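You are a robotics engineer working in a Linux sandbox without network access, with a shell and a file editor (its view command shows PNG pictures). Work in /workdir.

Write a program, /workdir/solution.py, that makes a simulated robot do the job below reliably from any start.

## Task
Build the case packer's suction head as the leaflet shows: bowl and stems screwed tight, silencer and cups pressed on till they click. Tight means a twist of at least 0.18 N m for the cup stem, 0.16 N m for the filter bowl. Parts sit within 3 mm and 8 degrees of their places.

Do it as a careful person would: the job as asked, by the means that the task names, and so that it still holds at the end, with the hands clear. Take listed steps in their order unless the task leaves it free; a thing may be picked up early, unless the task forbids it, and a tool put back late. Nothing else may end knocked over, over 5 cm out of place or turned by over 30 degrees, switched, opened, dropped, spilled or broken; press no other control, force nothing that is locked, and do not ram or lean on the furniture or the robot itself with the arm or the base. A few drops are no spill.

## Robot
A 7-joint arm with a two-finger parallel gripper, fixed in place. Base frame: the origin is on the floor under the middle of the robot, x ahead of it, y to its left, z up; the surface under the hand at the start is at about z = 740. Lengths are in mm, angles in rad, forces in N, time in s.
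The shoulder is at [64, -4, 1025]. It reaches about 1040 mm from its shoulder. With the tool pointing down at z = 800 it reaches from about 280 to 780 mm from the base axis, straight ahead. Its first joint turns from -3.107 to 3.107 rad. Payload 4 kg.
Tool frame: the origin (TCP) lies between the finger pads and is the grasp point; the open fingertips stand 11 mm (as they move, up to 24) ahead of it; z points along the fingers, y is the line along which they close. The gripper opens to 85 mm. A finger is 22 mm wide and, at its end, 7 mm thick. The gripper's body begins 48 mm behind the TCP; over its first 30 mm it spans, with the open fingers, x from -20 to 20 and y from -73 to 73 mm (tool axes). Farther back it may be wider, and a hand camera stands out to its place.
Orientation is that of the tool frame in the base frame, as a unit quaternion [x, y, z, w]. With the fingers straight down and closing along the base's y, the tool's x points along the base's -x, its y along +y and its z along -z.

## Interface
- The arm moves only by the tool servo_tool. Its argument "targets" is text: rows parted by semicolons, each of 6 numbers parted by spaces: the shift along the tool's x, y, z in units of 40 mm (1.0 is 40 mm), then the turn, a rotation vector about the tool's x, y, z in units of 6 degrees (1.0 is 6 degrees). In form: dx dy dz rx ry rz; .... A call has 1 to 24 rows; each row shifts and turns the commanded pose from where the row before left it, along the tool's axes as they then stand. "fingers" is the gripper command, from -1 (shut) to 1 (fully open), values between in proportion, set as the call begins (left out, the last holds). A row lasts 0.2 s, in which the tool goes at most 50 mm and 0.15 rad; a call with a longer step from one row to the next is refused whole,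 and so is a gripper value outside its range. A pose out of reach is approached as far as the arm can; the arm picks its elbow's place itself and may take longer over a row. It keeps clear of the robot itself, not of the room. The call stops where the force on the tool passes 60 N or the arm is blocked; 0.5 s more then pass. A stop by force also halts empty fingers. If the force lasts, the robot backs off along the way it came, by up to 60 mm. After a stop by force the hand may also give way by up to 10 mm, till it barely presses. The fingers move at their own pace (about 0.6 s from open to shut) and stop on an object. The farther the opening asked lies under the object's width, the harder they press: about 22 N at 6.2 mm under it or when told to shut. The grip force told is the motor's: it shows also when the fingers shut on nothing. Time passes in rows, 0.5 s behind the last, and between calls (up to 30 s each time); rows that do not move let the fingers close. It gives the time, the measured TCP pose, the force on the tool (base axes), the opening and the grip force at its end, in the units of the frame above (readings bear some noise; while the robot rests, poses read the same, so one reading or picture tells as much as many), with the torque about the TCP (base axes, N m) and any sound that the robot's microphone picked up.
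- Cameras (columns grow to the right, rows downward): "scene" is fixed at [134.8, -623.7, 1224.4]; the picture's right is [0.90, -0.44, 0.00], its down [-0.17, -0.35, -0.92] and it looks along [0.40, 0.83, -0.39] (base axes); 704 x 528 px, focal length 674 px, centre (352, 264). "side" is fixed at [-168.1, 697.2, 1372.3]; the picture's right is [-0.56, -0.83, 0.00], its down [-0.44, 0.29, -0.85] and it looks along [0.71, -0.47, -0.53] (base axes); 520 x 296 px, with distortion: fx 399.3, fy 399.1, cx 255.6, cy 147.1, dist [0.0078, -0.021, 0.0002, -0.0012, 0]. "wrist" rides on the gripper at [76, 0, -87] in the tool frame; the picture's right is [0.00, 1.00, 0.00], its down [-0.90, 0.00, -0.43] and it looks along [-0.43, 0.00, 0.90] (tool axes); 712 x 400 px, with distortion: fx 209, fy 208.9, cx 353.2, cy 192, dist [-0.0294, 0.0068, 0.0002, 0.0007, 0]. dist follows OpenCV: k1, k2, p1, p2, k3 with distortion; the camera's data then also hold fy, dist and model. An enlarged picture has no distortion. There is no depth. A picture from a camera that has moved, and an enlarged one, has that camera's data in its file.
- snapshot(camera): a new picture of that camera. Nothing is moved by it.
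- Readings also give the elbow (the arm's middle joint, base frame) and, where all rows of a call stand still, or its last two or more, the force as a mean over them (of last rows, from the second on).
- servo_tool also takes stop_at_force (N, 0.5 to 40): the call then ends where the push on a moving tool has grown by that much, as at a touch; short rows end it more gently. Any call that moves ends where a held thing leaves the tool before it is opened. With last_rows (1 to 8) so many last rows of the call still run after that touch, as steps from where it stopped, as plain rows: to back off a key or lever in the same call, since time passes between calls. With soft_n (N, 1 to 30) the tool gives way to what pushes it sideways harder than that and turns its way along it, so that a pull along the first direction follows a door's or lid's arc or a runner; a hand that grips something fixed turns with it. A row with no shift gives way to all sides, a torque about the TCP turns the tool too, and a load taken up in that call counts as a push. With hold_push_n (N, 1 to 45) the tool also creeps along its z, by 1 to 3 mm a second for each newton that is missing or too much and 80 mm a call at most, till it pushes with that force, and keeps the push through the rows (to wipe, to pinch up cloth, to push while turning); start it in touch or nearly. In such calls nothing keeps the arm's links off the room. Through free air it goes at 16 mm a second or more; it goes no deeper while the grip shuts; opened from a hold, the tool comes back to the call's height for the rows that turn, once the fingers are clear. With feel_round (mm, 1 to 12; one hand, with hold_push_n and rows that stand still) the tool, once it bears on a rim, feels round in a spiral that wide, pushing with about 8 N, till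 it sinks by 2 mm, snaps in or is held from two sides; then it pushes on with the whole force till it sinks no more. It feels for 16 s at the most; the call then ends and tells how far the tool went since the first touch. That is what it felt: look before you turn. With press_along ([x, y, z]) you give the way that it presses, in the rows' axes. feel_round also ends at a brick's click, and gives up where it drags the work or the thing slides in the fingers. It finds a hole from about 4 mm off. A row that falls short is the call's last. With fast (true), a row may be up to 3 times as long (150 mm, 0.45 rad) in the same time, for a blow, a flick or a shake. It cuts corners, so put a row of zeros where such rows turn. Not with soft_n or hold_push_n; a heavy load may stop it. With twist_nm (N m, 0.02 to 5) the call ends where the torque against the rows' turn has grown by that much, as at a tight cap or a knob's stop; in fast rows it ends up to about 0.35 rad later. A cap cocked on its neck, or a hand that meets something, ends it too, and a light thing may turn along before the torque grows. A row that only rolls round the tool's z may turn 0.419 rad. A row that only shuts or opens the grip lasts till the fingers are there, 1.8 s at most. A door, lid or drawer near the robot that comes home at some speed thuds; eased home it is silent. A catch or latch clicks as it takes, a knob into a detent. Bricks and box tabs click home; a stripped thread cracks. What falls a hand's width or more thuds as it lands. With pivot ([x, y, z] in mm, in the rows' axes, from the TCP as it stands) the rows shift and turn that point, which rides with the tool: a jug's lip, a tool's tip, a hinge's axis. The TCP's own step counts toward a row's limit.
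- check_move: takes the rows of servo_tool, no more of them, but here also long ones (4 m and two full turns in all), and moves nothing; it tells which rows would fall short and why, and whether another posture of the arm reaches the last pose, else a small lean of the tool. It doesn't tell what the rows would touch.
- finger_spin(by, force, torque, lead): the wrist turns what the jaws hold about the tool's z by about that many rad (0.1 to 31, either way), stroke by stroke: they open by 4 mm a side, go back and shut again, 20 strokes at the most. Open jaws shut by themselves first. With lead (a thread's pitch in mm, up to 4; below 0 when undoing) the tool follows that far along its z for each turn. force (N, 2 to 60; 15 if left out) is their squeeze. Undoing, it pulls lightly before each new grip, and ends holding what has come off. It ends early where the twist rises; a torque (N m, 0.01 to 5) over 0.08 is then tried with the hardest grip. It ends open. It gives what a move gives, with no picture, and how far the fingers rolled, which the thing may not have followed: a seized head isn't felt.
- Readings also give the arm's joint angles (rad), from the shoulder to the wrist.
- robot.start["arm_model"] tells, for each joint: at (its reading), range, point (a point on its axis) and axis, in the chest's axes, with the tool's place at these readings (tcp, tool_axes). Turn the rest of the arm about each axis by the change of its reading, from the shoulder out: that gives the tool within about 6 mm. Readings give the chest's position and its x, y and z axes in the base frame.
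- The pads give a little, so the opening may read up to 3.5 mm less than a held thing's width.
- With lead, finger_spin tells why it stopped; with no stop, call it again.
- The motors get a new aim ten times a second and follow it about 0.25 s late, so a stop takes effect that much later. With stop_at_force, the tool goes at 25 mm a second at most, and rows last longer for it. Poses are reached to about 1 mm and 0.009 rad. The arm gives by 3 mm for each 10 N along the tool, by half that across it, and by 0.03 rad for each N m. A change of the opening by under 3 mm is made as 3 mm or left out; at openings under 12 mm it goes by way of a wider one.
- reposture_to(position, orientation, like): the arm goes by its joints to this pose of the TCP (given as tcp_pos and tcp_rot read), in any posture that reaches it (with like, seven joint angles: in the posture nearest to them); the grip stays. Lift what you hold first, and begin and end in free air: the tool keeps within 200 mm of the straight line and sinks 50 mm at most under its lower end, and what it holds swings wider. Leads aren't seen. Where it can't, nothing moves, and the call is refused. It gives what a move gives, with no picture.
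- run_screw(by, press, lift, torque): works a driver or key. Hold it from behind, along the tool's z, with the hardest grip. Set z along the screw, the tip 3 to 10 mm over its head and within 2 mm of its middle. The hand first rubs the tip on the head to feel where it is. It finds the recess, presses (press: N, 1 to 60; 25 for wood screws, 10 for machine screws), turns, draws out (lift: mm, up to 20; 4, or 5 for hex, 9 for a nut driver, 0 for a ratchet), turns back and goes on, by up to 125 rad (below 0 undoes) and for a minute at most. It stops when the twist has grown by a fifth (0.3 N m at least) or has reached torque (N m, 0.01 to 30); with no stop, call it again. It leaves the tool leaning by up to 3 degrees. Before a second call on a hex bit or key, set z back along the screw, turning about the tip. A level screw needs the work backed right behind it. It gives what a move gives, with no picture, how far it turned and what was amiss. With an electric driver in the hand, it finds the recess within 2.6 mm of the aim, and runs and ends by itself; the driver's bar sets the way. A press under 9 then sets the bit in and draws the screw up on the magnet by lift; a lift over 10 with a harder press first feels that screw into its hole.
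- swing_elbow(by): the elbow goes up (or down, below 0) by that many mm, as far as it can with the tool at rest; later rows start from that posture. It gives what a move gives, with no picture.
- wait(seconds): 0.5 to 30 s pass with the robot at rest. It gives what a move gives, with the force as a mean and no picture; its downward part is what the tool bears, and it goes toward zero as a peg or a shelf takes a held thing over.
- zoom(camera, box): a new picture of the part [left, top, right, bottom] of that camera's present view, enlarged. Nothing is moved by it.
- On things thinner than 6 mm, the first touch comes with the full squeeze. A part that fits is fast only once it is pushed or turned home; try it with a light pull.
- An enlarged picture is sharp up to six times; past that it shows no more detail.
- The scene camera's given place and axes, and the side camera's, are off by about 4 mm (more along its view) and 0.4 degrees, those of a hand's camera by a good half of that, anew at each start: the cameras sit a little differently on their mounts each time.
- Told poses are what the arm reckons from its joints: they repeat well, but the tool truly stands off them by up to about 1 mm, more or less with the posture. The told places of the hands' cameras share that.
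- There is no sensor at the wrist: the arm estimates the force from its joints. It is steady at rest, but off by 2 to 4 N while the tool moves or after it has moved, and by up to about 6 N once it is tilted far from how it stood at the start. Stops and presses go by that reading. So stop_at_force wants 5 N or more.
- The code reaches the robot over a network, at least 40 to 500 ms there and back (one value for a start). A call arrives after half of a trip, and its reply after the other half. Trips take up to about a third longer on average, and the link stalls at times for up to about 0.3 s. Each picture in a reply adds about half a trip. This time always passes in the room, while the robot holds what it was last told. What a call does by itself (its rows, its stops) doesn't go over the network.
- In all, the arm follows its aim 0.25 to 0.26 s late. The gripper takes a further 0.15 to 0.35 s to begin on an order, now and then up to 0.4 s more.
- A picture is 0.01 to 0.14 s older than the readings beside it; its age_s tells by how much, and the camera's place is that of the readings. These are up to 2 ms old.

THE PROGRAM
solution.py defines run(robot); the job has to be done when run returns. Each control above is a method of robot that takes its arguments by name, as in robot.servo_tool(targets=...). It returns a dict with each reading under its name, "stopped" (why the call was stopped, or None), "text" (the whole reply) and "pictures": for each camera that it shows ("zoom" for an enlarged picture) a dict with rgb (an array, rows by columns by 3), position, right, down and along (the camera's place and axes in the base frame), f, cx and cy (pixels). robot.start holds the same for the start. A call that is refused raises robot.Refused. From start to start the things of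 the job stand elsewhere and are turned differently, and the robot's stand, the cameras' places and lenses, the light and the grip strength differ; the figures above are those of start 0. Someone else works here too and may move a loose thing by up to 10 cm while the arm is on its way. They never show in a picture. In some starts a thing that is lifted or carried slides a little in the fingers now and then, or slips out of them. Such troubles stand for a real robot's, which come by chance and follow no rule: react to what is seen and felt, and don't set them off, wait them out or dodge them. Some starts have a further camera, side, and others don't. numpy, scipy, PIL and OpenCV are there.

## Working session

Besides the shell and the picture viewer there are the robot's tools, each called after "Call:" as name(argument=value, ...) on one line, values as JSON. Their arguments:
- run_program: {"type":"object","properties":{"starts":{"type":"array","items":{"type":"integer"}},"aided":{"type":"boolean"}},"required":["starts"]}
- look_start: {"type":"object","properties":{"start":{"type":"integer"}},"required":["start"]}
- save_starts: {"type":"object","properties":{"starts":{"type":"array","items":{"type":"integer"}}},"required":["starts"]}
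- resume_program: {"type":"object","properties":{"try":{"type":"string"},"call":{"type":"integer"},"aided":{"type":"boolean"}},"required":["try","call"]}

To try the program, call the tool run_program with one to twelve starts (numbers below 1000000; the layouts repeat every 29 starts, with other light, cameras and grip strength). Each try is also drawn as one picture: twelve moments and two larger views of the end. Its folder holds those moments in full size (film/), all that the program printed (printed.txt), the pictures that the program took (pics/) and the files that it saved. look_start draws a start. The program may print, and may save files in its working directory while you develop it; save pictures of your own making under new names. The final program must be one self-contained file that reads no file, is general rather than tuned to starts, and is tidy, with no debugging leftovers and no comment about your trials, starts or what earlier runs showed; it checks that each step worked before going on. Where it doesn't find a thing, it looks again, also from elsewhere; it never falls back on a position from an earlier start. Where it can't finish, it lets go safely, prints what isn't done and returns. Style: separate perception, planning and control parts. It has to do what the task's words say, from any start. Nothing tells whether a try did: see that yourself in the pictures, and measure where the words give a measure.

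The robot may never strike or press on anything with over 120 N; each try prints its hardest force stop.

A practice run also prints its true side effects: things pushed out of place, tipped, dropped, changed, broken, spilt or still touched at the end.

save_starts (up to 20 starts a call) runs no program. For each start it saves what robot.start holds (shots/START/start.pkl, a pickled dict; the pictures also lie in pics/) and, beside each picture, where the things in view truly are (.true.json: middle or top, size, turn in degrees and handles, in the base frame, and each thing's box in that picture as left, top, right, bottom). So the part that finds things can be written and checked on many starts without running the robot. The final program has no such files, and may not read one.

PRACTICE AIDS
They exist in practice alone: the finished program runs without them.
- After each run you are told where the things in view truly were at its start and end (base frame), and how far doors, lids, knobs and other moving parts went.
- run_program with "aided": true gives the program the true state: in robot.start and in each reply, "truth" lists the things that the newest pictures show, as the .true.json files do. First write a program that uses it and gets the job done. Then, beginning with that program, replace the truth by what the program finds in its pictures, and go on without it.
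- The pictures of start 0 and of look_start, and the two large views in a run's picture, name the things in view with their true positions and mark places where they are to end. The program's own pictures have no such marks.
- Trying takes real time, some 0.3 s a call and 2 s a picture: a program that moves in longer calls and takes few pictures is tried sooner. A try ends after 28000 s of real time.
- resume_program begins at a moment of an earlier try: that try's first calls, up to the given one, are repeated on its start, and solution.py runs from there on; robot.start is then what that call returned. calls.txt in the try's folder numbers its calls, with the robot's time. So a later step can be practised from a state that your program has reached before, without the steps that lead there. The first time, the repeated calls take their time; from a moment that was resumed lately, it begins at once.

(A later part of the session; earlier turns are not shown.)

```bash
cd /workdir; cat dev/src/e_detect.py dev/src/f_room.py
```

```text
def ramp(value, low, high):
    return np.clip((value - low) / (high - low), 0.0, 1.0)


def local_median(image, gain, window):
    coded = np.clip(image * gain + 128.5, 0, 255).astype(np.uint8)
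    return (cv2.medianBlur(coded, window).astype(np.float32) - 128) / gain


class Colours:
    """How much each pixel looks like the table or like one of the kit's colours, from 0 to 1."""

    def __init__(self, view):
        r, g, b = cv2.split(np.log(cv2.GaussianBlur(view.rgb.astype(np.float32), (0, 0), 0.7) + 4))
        warm, cool, light = r - (g + b) / 2, b - g, g
        hand, fingers = view.hidden(margin=2.5) | ~view.valid, view.hidden(margin=-3.0) & view.valid
        neutral = np.median(warm[fingers]), np.median(cool[fingers])
        tinted = ~hand & (warm < neutral[0] - 0.14) & (np.abs(cool - neutral[1]) < 0.22)
        warm, cool, light = (x - np.median(x[tinted] if tinted.any() else x) for x in (warm, cool, light))
        plain = (np.abs(warm) < 0.27) & (np.abs(cool) < 0.14) & ~hand
        self.table = (1 - ramp(warm, 0.12, 0.2)) * plain
        window = min(2 * int(45 * view.scale(view.on_level(view.size / 2, TABLE_Z))) + 1, 151)
        warm, cool, light = (x - local_median(x * plain, gain, window)
                             for x, gain in ((warm, 200), (cool, 200), (light, 70)))
        red = ramp(warm, 0.55, 0.85) * ramp(cool, -0.5, -0.3)
        brass = ramp(-cool, 0.25, 0.42) * (1 - red)
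        blue = ramp(cool, 0.15, 0.3) * ramp(-warm, 0.05, 0.25)
        uncoloured = 1 - np.maximum.reduce([red, brass, blue])
        grey = ramp(warm, 0.08, 0.2) * uncoloured
        self.share = {
            "red": red, "brass": brass, "blue": blue, "grey": grey,
            "pale": grey * ramp(light, -0.5, -0.1),
            "dark": np.maximum(ramp(-light, 0.8, 1.2), grey * ramp(-light, 0.2, 0.6)) * uncoloured,
            "clear": ramp(warm, 0.05, 0.13) * (1 - ramp(warm, 0.35, 0.55)) * (1 - 0.4 * ramp(light, 0.2, 0.5)) * uncoloured}
        self.something = np.maximum.reduce(list(self.share.values()))
        self.hand = hand


@dataclass
class Sighting:
    part: Part
    quality: float      # mean evidence over the part's silhouette, up to 1
    gain: float         # summed evidence
    patch: np.ndarray   # the silhouette
    window: tuple       # where the patch lies in the padded picture


FAMILIES = (("red", (RING,)), ("brass", (STEM,)), ("blue", (CUP,)),
            ("something", (BOWL, ELEMENT, SILENCER, STRAINER)))
PADDING = 100


@lru_cache(maxsize=None)
def templates(kind):
    """The ways a part can rest at level 0: the part, how much its evidence counts, its colour bands."""
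    standing = Part.standing(kind, np.zeros(3))
    usually_lies = kind in (STEM, SILENCER)
    poses = [(standing, 0.92 if usually_lies else 1.0)]
    if not kind.reversible:
        poses.append((Part(kind, standing.middle, -UP), 0.85))
    poses += [(Part.lying(kind, (0.0, 0.0), yaw, 0.0), 1.0 if usually_lies else 0.85)
              for yaw in np.arange(0, np.pi if kind.reversible else 2 * np.pi, np.pi / 9)]
    limits = [top for top, _ in kind.colours]
    nodes = sorted(list(kind.profile) + [(h, float(kind.radius_at(h))) for h in limits[:-1]
                                         if h not in dict(kind.profile)], key=lambda node: node[0])
    slices = [(i, 1 + int(np.searchsorted(limits, (nodes[i][0] + nodes[i + 1][0]) / 2)))
              for i in range(len(nodes) - 1) if nodes[i + 1][0] > nodes[i][0]]
    return [(part, weight, part.circles(nodes, 14) - part.middle, slices) for part, weight in poses]


def best_sighting(view, evidence, kinds, blob):
    """The part and pose that explain most of what is left of a blob."""
    left, top, width, height = blob
    centre = np.array([left + width // 2, top + height // 2])
    ray, best = view.rays(centre), None
    for kind in kinds:
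        for rest, weight, circles, slices in templates(kind):
            z = TABLE_Z + rest.middle[2]
            pixels = view.project(view.origin + ray * (z - view.origin[2]) / ray[2] + circles) - centre
            reach = int(np.abs(pixels).max()) + 5
            if reach > PADDING:
                continue
            pixels = ((pixels + reach) * 16).astype(np.int32)
            patch = np.zeros((2 * reach + 1,) * 2, np.uint8)
            for i, band in slices if rest.axis @ ray < 0 else slices[::-1]:
                cv2.fillConvexPoly(patch, cv2.convexHull(pixels[i:i + 2].reshape(-1, 2)), band, cv2.LINE_8, 4)
            row, column = top - reach + PADDING, left - reach + PADDING
            window = np.s_[row:row + height + 2 * reach, column:column + width + 2 * reach]
            gain = sum(cv2.matchTemplate(evidence[colour][window], (patch == i + 1).astype(np.float32), cv2.TM_CCORR)
                       for i, (_, colour) in enumerate(kind.colours))
            _, peak, _, (du, dv) = cv2.minMaxLoc(gain)
            if best is None or peak * weight > best.gain:
                best = Sighting(replace(rest, middle=view.on_level((left + du, top + dv), z)),
                                peak / np.count_nonzero(patch), peak * weight, patch > 0,
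                                np.s_[row + dv:row + dv + len(patch), column + du:column + du + len(patch)])
    return best


def detect(view, colours, hidden):
    """The parts that a wide view shows at rest on the table, outside the hidden pixels."""
    def padded(image, value):
        return np.pad(image.astype(np.float32), PADDING, constant_values=value)

    blind, unexplained = padded(hidden, 1.0), padded(np.where(hidden, 0.0, colours.something), 0.0)
    evidence = {name: padded(np.where(hidden, -0.1, 1.3 * share + 0.7 * colours.something - 1), -0.1)
                for name, share in colours.share.items()}
    left_over, found = unexplained[PADDING:-PADDING, PADDING:-PADDING], []
    for family, kinds in FAMILIES:
        share = colours.share.get(family, colours.something)
        _, labels, stats, _ = cv2.connectedComponentsWithStats((np.minimum(share, left_over) > 0.5).astype(np.uint8))
        for label, (left, top, width, height, _) in enumerate(stats[1:], 1):
            spot = view.on_level((left + width / 2, top + height / 2), TABLE_Z)
            box = np.s_[top:top + height, left:left + width]
            for _ in range(4 if well_seen(view, spot) else 0):
                area = np.count_nonzero((labels[box] == label) & (left_over[box] > 0.5)) / view.scale(spot) ** 2
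                likely = [kind for kind in kinds if 1.2 * kind.radius ** 2 < area < 14000]
                sighting = best_sighting(view, evidence, likely, (left, top, width, height))
                if sighting is None or sighting.quality < 0.25:
                    break
                near, around = (cv2.dilate(sighting.patch.view(np.uint8), np.ones((size, size), np.uint8)) > 0
                                for size in (5, 9))
                stands_out = family != "something" or unexplained[sighting.window][around & ~near].mean() < 0.4
                if stands_out and blind[sighting.window][sighting.patch].mean() < 0.3:
                    found.append(sighting)
                unexplained[sighting.window][near] = 0.0
                for image in evidence.values():
                    image[sighting.window][near] = np.minimum(image[sighting.window][near], -0.1)
    return found


def well_seen(view, point):
    """Whether the point is near and steep enough under the camera to tell parts by."""
    offset = point - view.origin
    return norm(offset[:2]) < min(-1.25 * offset[2], 430.0)


def merge_sightings(per_view, min_share=0.45):
    """The parts that most of the views that had their place in sight agree on."""
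    pool = sorted(((s, view) for view, _, found in per_view for s in found), key=lambda e: -worth(*e))
    parts = []
    while pool:
        anchor = pool[0][0].part
        near = [norm((s.part.middle - anchor.middle)[:2]) < max(anchor.kind.radius, 14) for s, _ in pool]
        group = [entry for entry, close in zip(pool, near) if close]
        pool = [entry for entry, close in zip(pool, near) if not close]
        alike = max(([e for e in group if same_rest(e[0].part, s.part)] for s, _ in group),
                    key=lambda entries: sum(worth(*e) for e in entries))
        part = replace(alike[0][0].part, middle=np.average([s.part.middle for s, _ in alike], 0,
                                                           [worth(*e) ** 2 for e in alike]))
        saw = {id(view) for _, view in group}
        missed = sum(id(view) not in saw and shows(view, hidden, part) for view, hidden, _ in per_view)
        if len(saw) >= min_share * (len(saw) + missed):
            parts.append((sum(worth(*e) for e in alike), part))
    return [part for _, part in sorted(parts, key=lambda entry: -entry[0])]


def worth(sighting, view):
    return sighting.quality * 400.0 / norm(sighting.part.middle - view.origin)


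def same_rest(a, b):
    along = a.axis @ b.axis
    return a.kind is b.kind and (abs(along) if a.kind.reversible else along) > 0.8


def shows(view, hidden, part):
    """Whether the whole part would be in plain sight."""
    return well_seen(view, part.middle) and in_sight(view, view.project(part.bounds(0.0)), hidden).all()


def loose_parts(looks, room):
    """The loose parts: as the views show them, and as they were known where the views don't."""
    per_view = []
    for view, colours in looks:
        hidden = colours.hand | view.hidden(room.fixed, 3.5)
        per_view.append((view, hidden, [s for s in detect(view, colours, hidden) if room.on_table(s.part.middle, 10)]))
    found = merge_sightings(per_view)
    return found + [part for part in room.loose
                    if not any(shows(view, hidden, part) for view, hidden, _ in per_view)
                    and all(norm(part.middle - new.middle) > 20 for new in found)]


def find_on_plate(views, room, kind):
    """A part of that kind that rests on the plate, told by its outline alone; or None."""
    masks = [view.hidden(room.plate.fittings + room.mounted, 1.0) for view in views]
    spots = [room.plate.point((x, y)) for x in np.arange(-100, 101, 20) for y in np.arange(-50, 51, 20)]
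    guesses = [guess for view, hidden in zip(views, masks) for guess in scan(view, kind, spots, 10.0, hidden)[:6]]
    best, best_match = None, 0.7
    for guess in guesses:
        fits = [fit_resting(view, guess, 4.0, hidden) for view, hidden in zip(views, masks)]
        fits = [fit for fit in fits if fit.seen > 0.4]
        part = replace(fits[0].part, middle=np.mean([fit.part.middle for fit in fits], 0)) if fits else guess
        match = sum(fit.match * fit.seen for fit in fits) / max(sum(fit.seen for fit in fits), 1.0)
        if match > best_match and max(norm(fit.part.middle - part.middle) for fit in fits) < 3.0:
            best, best_match = part, match
    return best


def scan(view, kind, spots, span, hidden):
    """The part's best pose round each spot that it could rest on, the best first."""
    edges, results = Edges(view, 0.8 * view.scale(spots[0])), []
    steps = np.arange(-span, span, 2.0)
    shifts = np.stack([*np.meshgrid(steps, steps), np.zeros((len(steps),) * 2)], -1).reshape(-1, 3)
    for spot in spots:
        options = []
        for rest, *_ in templates(kind):
            part = rest.shifted(spot)
            points, tangents, _ = (column[::3] for column in outline(part, view))
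            pixels, normals = view.project(points + shifts[:, None]), image_normals(view, points, tangents)[1]
            score = np.where(in_sight(view, pixels, hidden), edges.strength(pixels, normals), 0.1).mean(1)
            options.append((score.max(), part.shifted(shifts[np.argmax(score)])))
        results.append(max(options, key=lambda option: option[0]))
    return [part for _, part in sorted(results, key=lambda result: -result[0])]


MAP_CELL = 4.0
MAP_X, MAP_Y = np.arange(160.0, 1160.0, MAP_CELL), np.arange(-920.0, 920.0, MAP_CELL)


def free_map(looks, z):
    """For cells at that height: 1 where a view sees the table through them, -1 where none does, 0 out of sight."""
    cells = np.stack([*np.meshgrid(MAP_X, MAP_Y, indexing="ij"), np.full((len(MAP_X), len(MAP_Y)), z)], -1)
    free, seen = np.zeros(cells.shape[:2]), np.zeros(cells.shape[:2], bool)
    for view, colours in looks:
        pixels = view.project(cells)
        offset = cells - view.origin
        usable = in_sight(view, pixels, colours.hand) & (norm(offset[..., :2]) < -1.7 * offset[..., 2])
        free = np.maximum(free, usable * view.lookup(colours.table.astype(np.float32), pixels))
        seen |= usable
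    return ((2 * free - 1) * seen).astype(np.float32)


def best_placement(image, template, yaws, allowed):
    """Where and how turned a template, a function of its own (x, y), matches a map best."""
    offsets = np.arange(-64, 65) * MAP_CELL
    grid = np.stack(np.meshgrid(offsets, offsets, indexing="ij"), -1)
    results = []
    for yaw in yaws:
        kernel = template(*np.moveaxis(grid @ rot_z(yaw)[:2, :2], -1, 0)).astype(np.float32)
        score = np.where(allowed, cv2.filter2D(image, -1, kernel, borderType=cv2.BORDER_CONSTANT), -np.inf)
        i, j = np.unravel_index(np.argmax(score), score.shape)
        results.append((score[i, j], yaw, np.array([MAP_X[i], MAP_Y[j]])))
    return max(results, key=lambda result: result[0])


def weighed(inside, outside):
    return (outside / outside.sum() - inside / inside.sum()) / 2


def find_plate(looks):
    """The plate to a few mm, either way round, or None."""
    def template(x, y):
        beyond = np.maximum(np.abs(x) - PLATE_HALF[0], np.abs(y) - PLATE_HALF[1])
        return weighed((beyond < 0) & (beyond > -24), (beyond > 0) & (beyond < 24))

    within_reach = np.hypot(MAP_X[:, None], MAP_Y) < 850
    score, yaw, xy = best_placement(free_map(looks, PLATE_Z), template, np.radians(np.arange(0, 180, 3)), within_reach)
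    return Plate(xy, yaw) if score > 0.6 else None


def find_leaflet(ground, plate):
    """The leaning board and its stand as boxes."""
    def template(x, y):
        beyond = np.maximum(-x, np.abs(y) - LEAFLET_HALF_WIDTH)
        return weighed((beyond < 0) & (x < 28), (beyond > 0) & (beyond < 28) & (x < 28))

    off_plate = np.hypot(MAP_X[:, None] - plate.xy[0], MAP_Y - plate.xy[1])
    score, yaw, xy = best_placement(ground, template, np.radians(np.arange(-50, 51, 1.5)),
                                    (off_plate > 100) & (off_plate < 450))
    if score < 0.5:
        return []
    foot, lean = np.array([*xy, TABLE_Z]), rot_z(yaw) @ rot_y(LEAFLET_LEAN)
    half = np.array([30.0, LEAFLET_HALF_WIDTH + 4, LEAFLET_HEIGHT / np.cos(LEAFLET_LEAN) / 2])
    return [Box(foot + lean @ (half * (1, 0, 1) - (3, 0, 0)), lean, half),
            Box.level(xy + 110 * heading(yaw)[:2], yaw, (110, half[1]), TABLE_Z, TABLE_Z + 12),
            Box.level(xy + 150 * heading(yaw)[:2], yaw, (70, half[1]), TABLE_Z, TABLE_Z + 160)]


def find_clutter(ground, known):
    """Boxes round whatever else is large and stands on the table, and the table's outline."""
    top = cv2.morphologyEx((ground > 0.5).astype(np.uint8), cv2.MORPH_OPEN, np.ones((7, 7), np.uint8))
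    _, labels, stats, _ = cv2.connectedComponentsWithStats(top)
    hull = cv2.convexHull(cv2.findNonZero((labels == 1 + np.argmax(stats[1:, 4])).astype(np.uint8)))
    taken = cv2.morphologyEx((ground < 0.5).astype(np.uint8), cv2.MORPH_CLOSE, np.ones((5, 5), np.uint8))
    over_table = cv2.dilate(cv2.fillConvexPoly(np.zeros_like(top), hull, 1), np.ones((19, 19), np.uint8))
    taken &= over_table & (ground != 0)
    cells = np.stack([*np.meshgrid(MAP_X, MAP_Y, indexing="ij"), np.full(ground.shape, TABLE_Z + 5)], -1)
    for box in known:
        taken &= box.distance(cells) > 45
    bulk = cv2.morphologyEx(taken, cv2.MORPH_OPEN, np.ones((19, 19), np.uint8), borderValue=0)
    count, labels = cv2.connectedComponents(bulk)
    boxes = []
    for label in range(1, count):
        region = (cv2.dilate((labels == label).astype(np.uint8), np.ones((17, 17), np.uint8)) & taken) > 0
        xy, size, degrees = cv2.minAreaRect(cells[region][:, :2].astype(np.float32))
        boxes.append(Box.level(xy, np.radians(degrees), np.divide(size, 2) + 5, TABLE_Z, TABLE_Z + 100))
    return boxes, np.ascontiguousarray(cells[hull[:, 0, 1], hull[:, 0, 0], :2], np.float32)


def plate_outline(plate, view, fittings):
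    """Points and tangents of the fittings and of the plate's edges that stand against the table."""
    pieces = [outline(fitting, view)[:2] for fitting in fittings]
    eye = rot_z(-plate.yaw) @ (view.origin - plate.point((0.0, 0.0)))
    for axis in (0, 1):
        for side in (-1, 1):
            if side * eye[axis] < PLATE_HALF[axis]:
                edge = np.full((70, 3), -0.6)
                edge[:, axis] = side * PLATE_HALF[axis]
                edge[:, 1 - axis] = np.linspace(-1, 1, 70) * (PLATE_HALF[1 - axis] - 4)
                pieces.append((plate.point((0.0, 0.0)) + edge @ rot_z(plate.yaw).T,
                               np.tile(rot_z(plate.yaw)[:, 1 - axis], (70, 1))))
    return (np.vstack(column) for column in zip(*pieces))


def adjust_plate(views, plate, fittings, reaches, mount=None, covered=()):
    """Fits the plate to the edges in the views and, if a mount is given, the camera's mount too.

    Returns the plate, the mount and the share of the plate's outline that lies on edges.
    """
    edges = [Edges(view) for view in views]
    hidden = [view.hidden(covered, 2.5) for view in views]
    state = np.r_[np.zeros(3), np.zeros(6) if mount is None else mount]
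    stiffness = np.r_[0.05, 0.05, 0.05, np.full(6, 0.1 if mount is not None else 1e3)]
    base = plate.point((0.0, 0.0))

    def placed(points, x):
        return base + np.array([x[0], x[1], 0.0]) + (points - base) @ rot_z(x[2] / 100).T

    def current(x):
        if mount is not None:
            for view in views:
                view.remount(x[3:])
        return Plate(plate.xy + x[:2], plate.yaw + x[2] / 100)

    def misses(x):
        current(x)
        return np.concatenate([dot(view.project(placed(points, x)) - targets, normals) * weights
                               for view, points, targets, normals, weights in marks])

    for reach in reaches:
        now, marks = current(state), []
        bare = [f for f in now.fittings if f.kind in fittings and reach < 2.5]
        for view, finder, mask in zip(views, edges, hidden):
            points, tangents = plate_outline(now, view, bare)
            pixels, normals = image_normals(view, points, tangents)
            keep = in_sight(view, pixels, mask)
            if keep.sum() >= 20:
                scale = view.scale(points[keep].mean(0))
                offsets, strength = finder.nearest(pixels[keep], normals[keep], max(reach * scale, 1.5))
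                unmoved = base + (points[keep] - now.point((0.0, 0.0))) @ rot_z(state[2] / 100)
                marks.append((view, unmoved, pixels[keep] + offsets[:, None] * normals[keep], normals[keep],
                              (0.01 + strength ** 2) / scale))
        if not marks:
            return plate, mount, 0.0
        state = least_squares(lambda x: np.r_[misses(x), stiffness * x], state, loss="soft_l1", f_scale=0.1).x
    weights = np.concatenate([mark[4] * mark[0].scale(base) for mark in marks])
    return current(state), state[3:], np.mean((weights > 0.16) & (np.abs(misses(state)) < 0.5 * weights))


def collar_end_first(views, plate):
    """The plate turned so that its collar is where the views show one."""
    def match(candidate):
        collar = Part.standing(COLLAR, candidate.point(POST))
        return sum(fit_resting(view, collar, 2.0, view.hidden()).match for view in views)

    return max((plate, Plate(plate.xy, plate.yaw + np.pi)), key=match)


def site_offset(view, room, below, held):
    """How far a view shows the parts at a site to be from where they are thought to be."""
    last = below[-1]
    if last.kind in (STEM, STRAINER):
        stem = next(part for part in below if part.kind is STEM)
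        fit = fit_resting(view, stem, 2.5, view.hidden([held] + below[below.index(stem) + 1:], 1.0))
        offset, match = fit.part.middle - stem.middle, fit.match
    else:
        plate, _, match = adjust_plate([view], room.plate, (STUD, COLLAR, PIN), (1.6, 1.0, 0.6),
                                       covered=[held] + room.mounted)
        site = rot_z(-room.plate.yaw) @ (last.foot - room.plate.point((0.0, 0.0)))
        offset = plate.point(site[:2]) - room.plate.point(site[:2])
    return offset if match > 0.5 and norm(offset) < 2.8 else STILL
```

```bash
cd /workdir; cat dev/dbg.py dev/ol.py dev/pv.py dev/lg.sh dev/sub.py dev/build.sh; ls runs | tail -20
```

```text
# ---------------- development only ----------------
import pickle, time, traceback
_L=open('log.txt','w'); _PICS=[]; _T0=time.time(); _N=[0]
np.set_printoptions(precision=2,suppress=True,linewidth=200)
def note(*a): print(*a,file=_L); _L.flush()
def _brief(r):
    t=r['text'].split('\n')
    s=' | '.join(l[:150] for l in t if not l.startswith(('elbow','chest','joints allow','tcp_rot','mean','picture','truth')))
    for x,y in (('contact_force','F'),('wrist_torque','T'),('tcp_pos: ',''),('grip_width','w'),('grasp_force','g'),('clock: ',''),('joint angles','q')): s=s.replace(x,y)
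    return s
_call=Arm.call
def _logged(self,tool,**k):
    import inspect
    who='<'.join(f.function for f in inspect.stack(0)[1:7] if f.function not in('run_rows','follow','_w','work_through','run','mount','_v','look_at','look','<module>','_run_code','feel_along','<genexpr>','<lambda>'))
    _N[0]+=1
    try: r=_call(self,tool,**k)
    except Setback as e: note(_N[0],tool,who,'REFUSED',e); raise
    if 'tcp_pos' in r: self.reply=r
    a={x:(round(y,2) if isinstance(y,float) else y) for x,y in k.items() if x not in('targets','camera','like','orientation','position')}
    if 'targets' in k: a['n']=k['targets'].count(';')+1
    if tool in('zoom','snapshot'):
        pic=dict(next(iter(r['pictures'].values()))); pic['rgb']=cv2.imencode('.png',pic['rgb'])[1]
        _PICS.append(dict(name=who,pic=pic,p=self.pose.p,R=self.R,w=self.opening,mount=self.mount.copy(),bias=self.camera_bias,truth=r.get('truth'),fits=[],n=_N[0]))
        note(_N[0],tool,who,'pic',len(_PICS)-1,r.get('heard') or '')
    else: note(_N[0],tool[:5],who,a,_brief(r))
    return r
Arm.call=_logged
_fit=fit_part
def fit_part(view,part,freedoms,hidden):
    f=_fit(view,part,freedoms,hidden)
    d=f.part.middle-part.middle
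    note('   fit',part.kind.name,len(freedoms),'at',f.part.middle,'d_tool',view.pose.R.T@d,'turn %.1f match %.2f seen %.2f'%(np.degrees(np.arccos(np.clip(f.part.axis@part.axis,-1,1))),f.match,f.seen))
    _PICS[-1]['fits'].append((part.kind.name,len(freedoms),part.middle,part.axis,f.part.middle,f.part.axis,f.match))
    return f
def _wrap(owner,name,show):
    g=getattr(owner,name) if owner else globals()[name]
    def _w(*a,**k):
        t=time.time(); r=g(*a,**k); note('  ',name,show(r,*a),'(%.1fs)'%(time.time()-t)); return r
    setattr(owner,name,_w) if owner else globals().__setitem__(name,_w)
_pt=lambda p:'%s %s %s'%(p.kind.name.split()[-1],p.middle.round(),'up' if p.upright else 'yaw%.0f'%np.degrees(p.yaw) if p.lies else 'INV')
_wrap(None,'adjust_plate',lambda r,*a:(r[0].xy,round(np.degrees(r[0].yaw),2),r[1] if len(a[0])>1 else '',round(r[2],2)))
_wrap(None,'site_offset',lambda r,*a:r)
_wrap(Job,'update_parts',lambda r,s,*a:'; '.join(map(_pt,s.room.loose)))
_wrap(Job,'choose',lambda k,*a:'%s roll %.0f tilt %.0f lean %.0f end %d slack %d aside %d'%(_pt(k.part),np.degrees(roll_of(k.grasp)),np.degrees(k.tilt),np.degrees(k.lean),k.endwise,k.slack,k.aside))
_wrap(Job,'measure_held',lambda r,s,*a:'%s held %s %s'%(r,s.held.middle,s.held.axis))
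_wrap(Job,'examine',lambda r,s,st,*a:r and 'rise %.1f'%(r.foot[2]-PLATE_Z-st.seat))
_wrap(None,'find_on_plate',lambda r,*a:r and _pt(r))
_wrap(Job,'insert',lambda r,s,*a:'foot %.1f'%s.foot_height())
_wrap(Job,'work_through',lambda r,s,st:'DONE %s %s t=%.0f real=%.0f'%(st.kind.name,st.site,s.arm.reply['clock'],time.time()-_T0))
_print=print
def print(*a,**k):
    if 'file' not in k: note('## call',_N[0],*a); a=('[%d]'%_N[0],)+a
    _print(*a,**k)
def run(robot):
    if 'wrist' not in robot.start.get('pictures',{}) or robot.start.get('clock',1)>0:
        r=robot.wait(seconds=1.0); r['pictures']=robot.snapshot(camera='wrist')['pictures']; robot.start=r
    job=Job(robot)
    try: (globals().get('experiment') or Job.run)(job)
    except Exception: print(traceback.format_exc()[-900:])
    finally:
        pickle.dump(_PICS,open('pics.pkl','wb'))
        if job.room: pickle.dump(dict(plate=(job.room.plate.xy,job.room.plate.yaw),mount=job.arm.mount,furniture=[(b.middle,b.R,b.half) for b in job.room.furniture],table=job.room.table),open('room.pkl','wb'))
        _print('real %.0f s, cpu %.0f s'%(time.time()-_T0,time.process_time()))
# offline loader: exec the program's sections
import sys,pickle,glob,json,re,time; sys.path.insert(0,'/workdir/dev')
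for _f in sorted(glob.glob('/workdir/dev/src/*.py')): exec(compile(open(_f).read(),_f,'exec'))
from lm import mont
np.set_printoptions(precision=2,suppress=True,linewidth=170)
def pose_of(p,R):
    yaw=np.arctan2(-R[0,1],R[1,1]); z=R[:,2]; return Pose(np.array(p,float),yaw,np.arctan2(z@heading(yaw),-z[2]))
def views(run,pat='.*',mount=np.zeros(6)):
    out=[]
    for e in pickle.load(open(glob.glob(f'/workdir/runs/{run}*/log.pkl')[0],'rb')):
        if re.fullmatch(pat,str(e[0])):
            v=View(e[1],pose_of(e[2],e[3]),e[4],mount); v.name=e[0]; out.append(v)
    return out
def edge(im,mask,c=(255,255,0)):
    im=im.copy(); m=mask.astype('u1'); im[cv2.dilate(m,np.ones((3,3)))>m]=c; return im
def dots(im,uv,c=(255,255,0),r=.8):
    for u in np.reshape(uv,(-1,2)):
        if abs(u).max()<3000: cv2.circle(im,tuple((u*16).astype(int).tolist()),int(r*16),c,-1,cv2.LINE_AA,4)
    return im
KINDS={k.name:k for k in KIT+(STUD,COLLAR,PIN,HEX_NIPPLE)}
def rundir(run): return sorted(glob.glob(f'/workdir/runs/{run}*'))[0]
@lru_cache(None)
def bias(run):
    P=pickle.load(open(rundir(run)+'/pics.pkl','rb'))
    if 'bias' in P[0]: return P[0]['bias']
    if int(run[:3])<20: return 0
    st=pickle.load(open('/workdir/shots/%s/start.pkl'%rundir(run).split('start')[-1],'rb'))
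    return np.array(st['pictures']['wrist']['position'])-st['tcp_pos']-Rotation.from_quat(st['tcp_rot']).as_matrix()@CAMERA_IN_TOOL
def pics(run,pat='.*',idx=None):
    out=[]
    for i,e in enumerate(pickle.load(open(rundir(run)+'/pics.pkl','rb'))):
        if (idx is None or i in idx) and re.search(pat,e['name']):
            pic=dict(e['pic']); pic['rgb']=cv2.imdecode(pic['rgb'],1); pic['position']=np.array(pic['position'])-bias(run)
            v=View(pic,pose_of(e['p'],e['R']),e['w'],e['mount']); v.name='%d c%d %s'%(i,e['n'],e['name'][8:30]); v.e=e; v.i=i
            v.fits=[(Part(KINDS[f[0]],f[2],f[3]),Part(KINDS[f[0]],f[4],f[5]),f[6],f[1]) for f in e['fits']]
            out.append(v)
    return out
def room_of(run):
    d=pickle.load(open(rundir(run)+'/room.pkl','rb'))
    return Room(Plate(*d['plate']),[Box(*b) for b in d['furniture']],d['table']),d['mount']
def overlay(v,parts,im=None,c=(255,255,0),r=.8):
    im=v.rgb.copy() if im is None else im
    for p in parts: dots(im,v.project(outline(p,v)[0]),c,r)
    return im
def crop(v,im,pts,m=20,k=None):
    uv=v.project(pts); lo=np.maximum(uv.min(0)-m,0).astype(int); hi=np.minimum(uv.max(0)+m,v.size).astype(int)
    return im[lo[1]:hi[1],lo[0]:hi[0]]
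# usage: pv.py run cols width (regex | i,j,k) [raw] -> /tmp/m.png
exec(open('/workdir/dev/ol.py').read())
import os
if os.path.exists('/tmp/m.png'): os.remove('/tmp/m.png')
run,cols,w,sel=sys.argv[1],int(sys.argv[2]),int(sys.argv[3]),sys.argv[4]
vs=pics(run,idx=[int(x) for x in sel.split(',')]) if re.fullmatch(r'[\d,]+',sel) else pics(run,sel)
out=[]
for v in vs:
    im=v.rgb.copy()
    if len(sys.argv)<6:
        for f,c in zip(v.fits,[(255,255,0),(255,0,255),(0,255,0),(255,128,0)]*3): overlay(v,[f[1]],im,c)
    out.append((v.name+' '+' '.join('%.2f'%f[2] for f in v.fits),im))
mont('/tmp/m.png',cols,w,out); print(len(out))
#!/bin/bash
# lg.sh run from to [width]  (call numbers)
awk -v a=$2 -v b=$3 '/^[0-9]+ /{n=$1} n>=a&&n<=b' /workdir/runs/$1*/log.txt | sed -E 's/ \| q: \[[^]]*\]//; s/np.float64//g; s/array//g; s/np.(True|False)_/\1/g; s/<<module>//; s/<_run_code//; s/travel<travel/travel/; s/ \| T: \[[^]]*\]//; s/(<[a-z_]+)(<[a-z_]+)+/\1/; s/ \([0-9.]+s\)$//; s/: the force on the tool changed.*/ FORCE/; s/.stop_at_force./saf/; s/suction |spacer |filter |dust |cup (stem)/\1/; s/  +/ /g; s/, / /g' | cut -c1-${4:-170}
import glob
def path(f): return glob.glob(f'/workdir/dev/src/{f}*.py')[0]
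def sub(f,a,b):
    f=path(f); s=open(f).read(); assert a in s,(f,a); open(f,'w').write(s.replace(a,b))
def between(f,a,b,new):
    f=path(f); s=open(f).read(); i=s.index(a); j=s.index(b,i) if b else len(s); open(f,'w').write(s[:i]+new+s[j:])
#!/bin/bash
cd /workdir; cat dev/src/*.py "$@" > solution.py; python3 -m py_compile solution.py && python3 -m pyflakes solution.py 2>/dev/null; wc -l solution.py
012_start7
013_start0
013_start1
014_start0
014_start1
015_start0
015_start3
016_start0
016_start1
016_start2
016_start3
017_start3
018_start3
019_start3
020_start4
020_start5
020_start6
020_start7
020_start8
020_start9
```

```bash
cd /workdir; dev/lg.sh 020_start6 40 75 200; python3 dev/pv.py 020_start6 3 600 "measure_held" >/dev/null; grep -c . runs/020_start6/log.txt
```

```text
40 zoom align pic 18 
 fit element 2 at [595.22 28.64 865.7 ] d_tool [ 0.09 -0.22 0. ] turn 0.0 match 0.95 seen 0.76
 fit element 3 at [595.13 28.64 865.6 ] d_tool [-0. -0.22 0.1 ] turn 0.1 match 0.95 seen 0.76
 measure_held (True True) held [-0.48 0.32 27.1 ] [ 0. 0. -1.]
 adjust_plate (([596.35 -0.31]) (90.76) '' (0.62))
 site_offset [ 0.85 -0.71 0. ]
41 servo creep<insert {saf: 8.0 'n': 7} 66.0 | [596.2 28.0 860.7] | F: [-0.2 -1.4 1.5] | w: 23.1 | g: 31.5
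42 servo insert {saf: 6.0 'n': 19} 70.4 | [595.9 27.7 832.6] | F: [-0.8 -0.6 2.9] | w: 23.1 | g: 31.6
 insert foot -0.5
43 servo grip<release {'fingers': -0.22 'n': 1} 71.5 | [596.0 27.9 831.2] | F: [0.1 0.5 -0.7] | w: 33.2 | g: 0.1
44 servo confirm<fasten {'n': 2} 72.6 | [595.9 27.8 869.0] | F: [0.8 -2.8 -0.3] | w: 33.2 | g: 0.1
45 zoom examine<confirm pic 19 
 fit element 2 at [595.99 27.51 805.55] d_tool [-0. 0.18 4.45] turn 0.0 match 0.80 seen 1.00
 examine rise -0.5
 work_through DONE element (28.0 0.0) t=73 real=79
 choose bowl [515. 229. 765.] up roll 0 tilt 0 lean 0 end 0 slack 16 aside 0
46 servo travel<close_in {'fingers': 0.49 'n': 6} 75.4 | [514.8 227.9 824.2] | F: [-0.5 -0.6 -0.8] | w: 63.2 | g: 0.1
47 zoom close_in<fetch pic 20 
 fit bowl 2 at [513.79 222.7 765.1 ] d_tool [-3.6 4.91 0. ] turn 0.0 match 0.91 seen 1.00
 fit bowl 2 at [511.5 222.07 765.1 ] d_tool [-2.33 -0.47 0. ] turn 0.0 match 0.38 seen 1.00
48 servo creep<reach {saf: 8.0 'n': 12} 78.8 | [513.2 222.4 776.0] | F: [-1.1 -2.3 1.3] | w: 63.2 | g: 0.1
49 servo grip<take {'fingers': -1.0 'n': 1} 80.5 | [513.2 222.5 776.1] | F: [-1.0 -2.2 1.1] | w: 45.2 | g: 31.8
50 servo take<fetch {'n': 2} 81.4 | [514.0 222.8 824.9] | F: [0.8 -0.9 -0.5] | w: 45.2 | g: 31.8
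51 zoom measure_held<take pic 21 
 fit bowl 2 at [514.24 222.51 813.99] d_tool [-0.59 0.31 -0. ] turn 0.0 match 0.73 seen 0.73
 fit bowl 3 at [514.77 222.77 814.19] d_tool [-0. 0.31 -0.2 ] turn 2.0 match 0.77 seen 0.74
 measure_held (True True) held [ 0.05 0.31 11. ] [-0. 0. -1.]
52 servo travel<align {'n': 9} 85.0 | [594.7 30.1 923.3] | F: [2.5 -2.8 -1.0] | w: 45.2 | g: 32.1
53 zoom align pic 22 
 fit bowl 2 at [595.27 29.78 912.33] d_tool [-0.01 0.1 -0. ] turn 0.0 match 0.77 seen 0.74
 fit bowl 3 at [595.28 29.78 911.99] d_tool [-0. 0.1 0.34] turn 0.9 match 0.91 seen 0.74
 fit bowl 4 at [595.37 29.78 912.07] d_tool [0.09 0.1 0.26] turn 1.1 match 0.91 seen 0.74
 measure_held (True False) held [ 0.05 0.41 11.34] [ 0.02 -0. -1. ]
## call 53 Setback: the bowl has moved in the fingers.
54 servo travel<set_down {'n': 8} 89.2 | [414.3 -0.4 806.9] | F: [-1.4 -1.3 -0.7] | w: 45.2 | g: 30.9
55 zoom measure_held<set_down pic 23 
 fit bowl 2 at [414.81 -0.65 795.38] d_tool [ 0.05 -0.06 0. ] turn 0.0 match 0.88 seen 0.74
 fit bowl 3 at [414.76 -0.64 795.36] d_tool [-0. -0.06 0.02] turn 0.2 match 0.89 seen 0.74
 measure_held (True True) held [ 0.1 0.35 11.34] [ 0.02 -0. -1. ]
56 servo creep<set_down {saf: 8.0 'n': 5} 91.1 | [414.6 0.3 784.4] | F: [-0.3 -0.6 1.1] | w: 45.2 | g: 31.6
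57 servo set_down<resume {saf: 6.0 'n': 10} 93.9 | [415.3 0.4 776.0] | F: [-0.4 -0.7 1.1] | w: 45.2 | g: 31.9 | stopped in row 10 FORCE
58 servo grip<release {'fingers': 0.4 'n': 1} 95.0 | [415.4 0.4 776.0] | F: [-0.1 -0.7 1.0] | w: 59.2 | g: 0.0
59 servo let_go<set_down {'n': 2} 96.7 | [413.9 0.2 821.6] | F: [-0.5 -0.8 -2.0] | w: 59.2 | g: 0.1
60 servo travel<revisit {'fingers': 0.59 'n': 9} 99.1 | [594.8 29.6 918.4] | F: [-0.1 -2.6 -1.7] | w: 67.2 | g: 0.1
61 zoom examine<revisit pic 24 
 fit bowl 2 at [595.12 28.63 833.09] d_tool [ 0. -0.22 -1.69] turn 0.0 match 0.09 seen 1.00
 fit bowl 3 at [592.52 29.39 829.57] d_tool [-2.56 -0.91 3.52] turn 0.0 match 0.13 seen 1.00
 examine None
62 servo travel<look_from {'fingers': 1.0 'n': 7} 101.4 | [570.9 13.2 912.0] | F: [1.3 -0.9 1.0] | w: 85.2 | g: 0.1
63 snapshot look_from<look_around pic 25 
64 servo travel<look_from {'fingers': 1.0 'n': 10} 104.2 | [568.4 43.5 911.5] | F: [1.7 0.6 -1.8] | w: 85.2 | g: 0.1
65 snapshot look_from<look_around pic 26 
 update_parts strainer [717. -78. 750.] up; stem [631. 197. 753.] yaw0; silencer [729. 114. 749.] yaw-40; cup [ 719. -220. 760.] up; strainer [ 562. -175. 750.] up; stem [701. 259. 753.] yaw40; stem [
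 choose bowl [416. 1. 765.] up roll 0 tilt 0 lean 0 end 0 slack 16 aside 0
66 servo travel<close_in {'fingers': 0.49 'n': 7} 107.3 | [415.7 0.6 824.4] | F: [0.0 -1.0 -0.2] | w: 63.2 | g: 0.1
67 zoom close_in<fetch pic 27 
 fit bowl 2 at [416.05 -0. 765.1 ] d_tool [-0.28 0.92 0. ] turn 0.0 match 0.89 seen 1.00
 fit bowl 2 at [413.88 -0.65 765.1 ] d_tool [-2.16 0.63 0.01] turn 0.0 match 0.44 seen 1.00
68 servo creep<reach {saf: 8.0 'n': 11} 110.4 | [416.0 0.5 776.5] | F: [-0.1 -1.0 -1.5] | w: 63.2 | g: 0.1
69 servo grip<take {'fingers': -1.0 'n': 1} 112.2 | [416.0 0.5 776.6] | F: [0.3 -1.1 -1.6] | w: 45.2 | g: 31.4
70 servo take<fetch {'n': 2} 113.1 | [416.6 -0.5 824.4] | F: [0.7 -0.6 -1.1] | w: 45.2 | g: 31.7
71 zoom measure_held<take pic 28 
 fit bowl 2 at [416.44 -0.7 812.72] d_tool [-0.43 0.45 0. ] turn 0.0 match 0.70 seen 0.74
 fit bowl 3 at [416.87 -0.73 812.81] d_tool [-0. 0.47 -0.09] turn 1.6 match 0.82 seen 0.74
 fit bowl 4 at [416.46 -0.71 812.38] d_tool [-0.4 0.46 0.34] turn 0.8 match 0.86 seen 0.74
 measure_held (True False) held [ 0.02 0.47 11.41] [ 0.03 0. -1. ]
72 servo travel<set_down {'n': 2} 115.2 | [414.6 0.9 806.1] | F: [-0.1 -1.7 -2.4] | w: 45.2 | g: 31.9
73 zoom measure_held<set_down pic 29 
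 fit bowl 2 at [414.59 0.61 794.73] d_tool [-0.02 -0.09 -0. ] turn 0.0 match 0.85 seen 0.74
 fit bowl 3 at [414.61 0.61 794.68] d_tool [-0. -0.09 0.05] turn 0.1 match 0.86 seen 0.74
 measure_held (True True) held [-0. 0.39 11.41] [ 0.03 0. -1. ]
74 servo creep<set_down {saf: 8.0 'n': 5} 117.1 | [414.3 0.7 784.6] | F: [-0.4 -1.1 0.4] | w: 45.2 | g: 31.8
75 servo set_down<fetch {saf: 6.0 'n': 11} 119.8 | [414.5 0.4 777.3] | F: [0.4 -1.5 1.1] | w: 45.2 | g: 31.6 | stopped in row 11 FORCE
925
```

```bash
cd /workdir; python3 dev/pv.py 020_start6 2 800 21,22,28,29; grep -E "^## |measure_held|choose" runs/020_start6/log.txt | sed -E 's/np.(True|False)_/\1/g' | cut -c1-110 | sed -n 1,60p
```

```text
4
   choose element [728. -35. 758.] up roll -30 tilt 0 lean 0 end 0 slack 16 aside 0 (0.6s)
38 zoom measure_held<take<fetch pic 17 
   measure_held (True, True) held [-0.57  0.54 27.1 ] [ 0.  0. -1.] (1.3s)
   measure_held (True, True) held [-0.48  0.32 27.1 ] [ 0.  0. -1.] (0.2s)
   choose bowl [515. 229. 765.] up roll 0 tilt 0 lean 0 end 0 slack 16 aside 0 (0.1s)
51 zoom measure_held<take<fetch pic 21 
   measure_held (True, True) held [ 0.05  0.31 11.  ] [-0.  0. -1.] (1.3s)
   measure_held (True, False) held [ 0.05  0.41 11.34] [ 0.02 -0.   -1.  ] (0.5s)
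## call 53 Setback: the filter bowl has moved in the fingers.
55 zoom measure_held<set_down<resume pic 23 
   measure_held (True, True) held [ 0.1   0.35 11.34] [ 0.02 -0.   -1.  ] (1.7s)
   choose bowl [416.   1. 765.] up roll 0 tilt 0 lean 0 end 0 slack 16 aside 0 (0.2s)
71 zoom measure_held<take<fetch pic 28 
   measure_held (True, False) held [ 0.02  0.47 11.41] [ 0.03  0.   -1.  ] (1.9s)
73 zoom measure_held<set_down<fetch pic 29 
   measure_held (True, True) held [-0.    0.39 11.41] [ 0.03  0.   -1.  ] (1.3s)
   choose bowl [415.   0. 765.] up roll 0 tilt 0 lean 0 end 0 slack 16 aside 0 (0.3s)
83 zoom measure_held<take<fetch pic 31 
   measure_held (True, False) held [-0.05  0.58 11.49] [ 0.01 -0.   -1.  ] (1.8s)
85 zoom measure_held<set_down<fetch pic 32 
   measure_held (True, True) held [-0.04  0.22 11.49] [ 0.01  0.   -1.  ] (1.5s)
   choose bowl [416.   0. 765.] up roll 0 tilt 0 lean 0 end 0 slack 16 aside 0 (0.3s)
95 zoom measure_held<take<fetch pic 34 
   measure_held (True, True) held [-0.13  0.17 10.7 ] [-0.01  0.   -1.  ] (1.5s)
   measure_held (True, False) held [-0.14  0.35 11.13] [ 0.01 -0.   -1.  ] (0.7s)
## call 97 Setback: the filter bowl has moved in the fingers.
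99 zoom measure_held<set_down<resume pic 36 
   measure_held (True, True) held [-0.05  0.42 11.13] [ 0.01 -0.   -1.  ] (2.0s)
   choose bowl [416.   2. 765.] up roll 0 tilt 0 lean 0 end 0 slack 16 aside 0 (0.5s)
115 zoom measure_held<take<fetch pic 41 
   measure_held (True, False) held [-0.91  0.46 10.86] [ 0.02  0.   -1.  ] (1.5s)
117 zoom measure_held<set_down<fetch pic 42 
   measure_held (True, True) held [-0.91  0.29 10.86] [ 0.02  0.   -1.  ] (1.3s)
   choose bowl [414.   1. 765.] up roll 0 tilt 0 lean 0 end 0 slack 16 aside 0 (0.3s)
127 zoom measure_held<take<fetch pic 44 
   measure_held (True, True) held [-0.56  0.44 10.9 ] [ 0.  0. -1.] (1.3s)
   measure_held (True, False) held [-0.56  0.16 11.32] [ 0.02 -0.   -1.  ] (0.8s)
## call 129 Setback: the filter bowl has moved in the fingers.
131 zoom measure_held<set_down<resume pic 46 
   measure_held (True, True) held [-0.52  0.45 11.32] [ 0.02 -0.   -1.  ] (1.3s)
   choose bowl [417.   1. 765.] up roll 0 tilt 0 lean 0 end 0 slack 16 aside 0 (0.1s)
147 zoom measure_held<take<fetch pic 51 
   measure_held (True, True) held [-1.37  0.53 10.7 ] [ 0.  0. -1.] (1.9s)
   measure_held (True, False) held [-1.37  0.43 11.08] [ 0.02 -0.   -1.  ] (0.8s)
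## call 149 Setback: the filter bowl has moved in the fingers.
151 zoom measure_held<set_down<resume pic 53 
   measure_held (True, True) held [-1.31  0.35 11.08] [ 0.02 -0.   -1.  ] (1.3s)
   choose bowl [414.   1. 765.] up roll 0 tilt 0 lean 0 end 0 slack 16 aside 0 (0.1s)
167 zoom measure_held<take<fetch pic 58 
   measure_held (True, False) held [-0.49  0.45 11.3 ] [ 0.03  0.   -1.  ] (1.5s)
169 zoom measure_held<set_down<fetch pic 59 
   measure_held (True, True) held [-0.46  0.26 11.3 ] [ 0.03  0.   -1.  ] (1.2s)
   choose bowl [415.  -1. 765.] up roll 0 tilt 0 lean 0 end 0 slack 16 aside 0 (0.2s)
179 zoom measure_held<take<fetch pic 61 
   measure_held (True, False) held [ 0.48  0.35 10.76] [ 0.02 -0.   -1.  ] (1.3s)
181 zoom measure_held<set_down<fetch pic 62 
   measure_held (True, True) held [ 0.52  0.44 10.76] [ 0.02 -0.   -1.  ] (1.5s)
   choose bowl [415.   0. 765.] up roll 0 tilt 0 lean 0 end 0 slack 16 aside 0 (0.2s)
191 zoom measure_held<take<fetch pic 64 
   measure_held (True, True) held [ 0.08  0.3  11.  ] [-0.  0. -1.] (1.5s)
```

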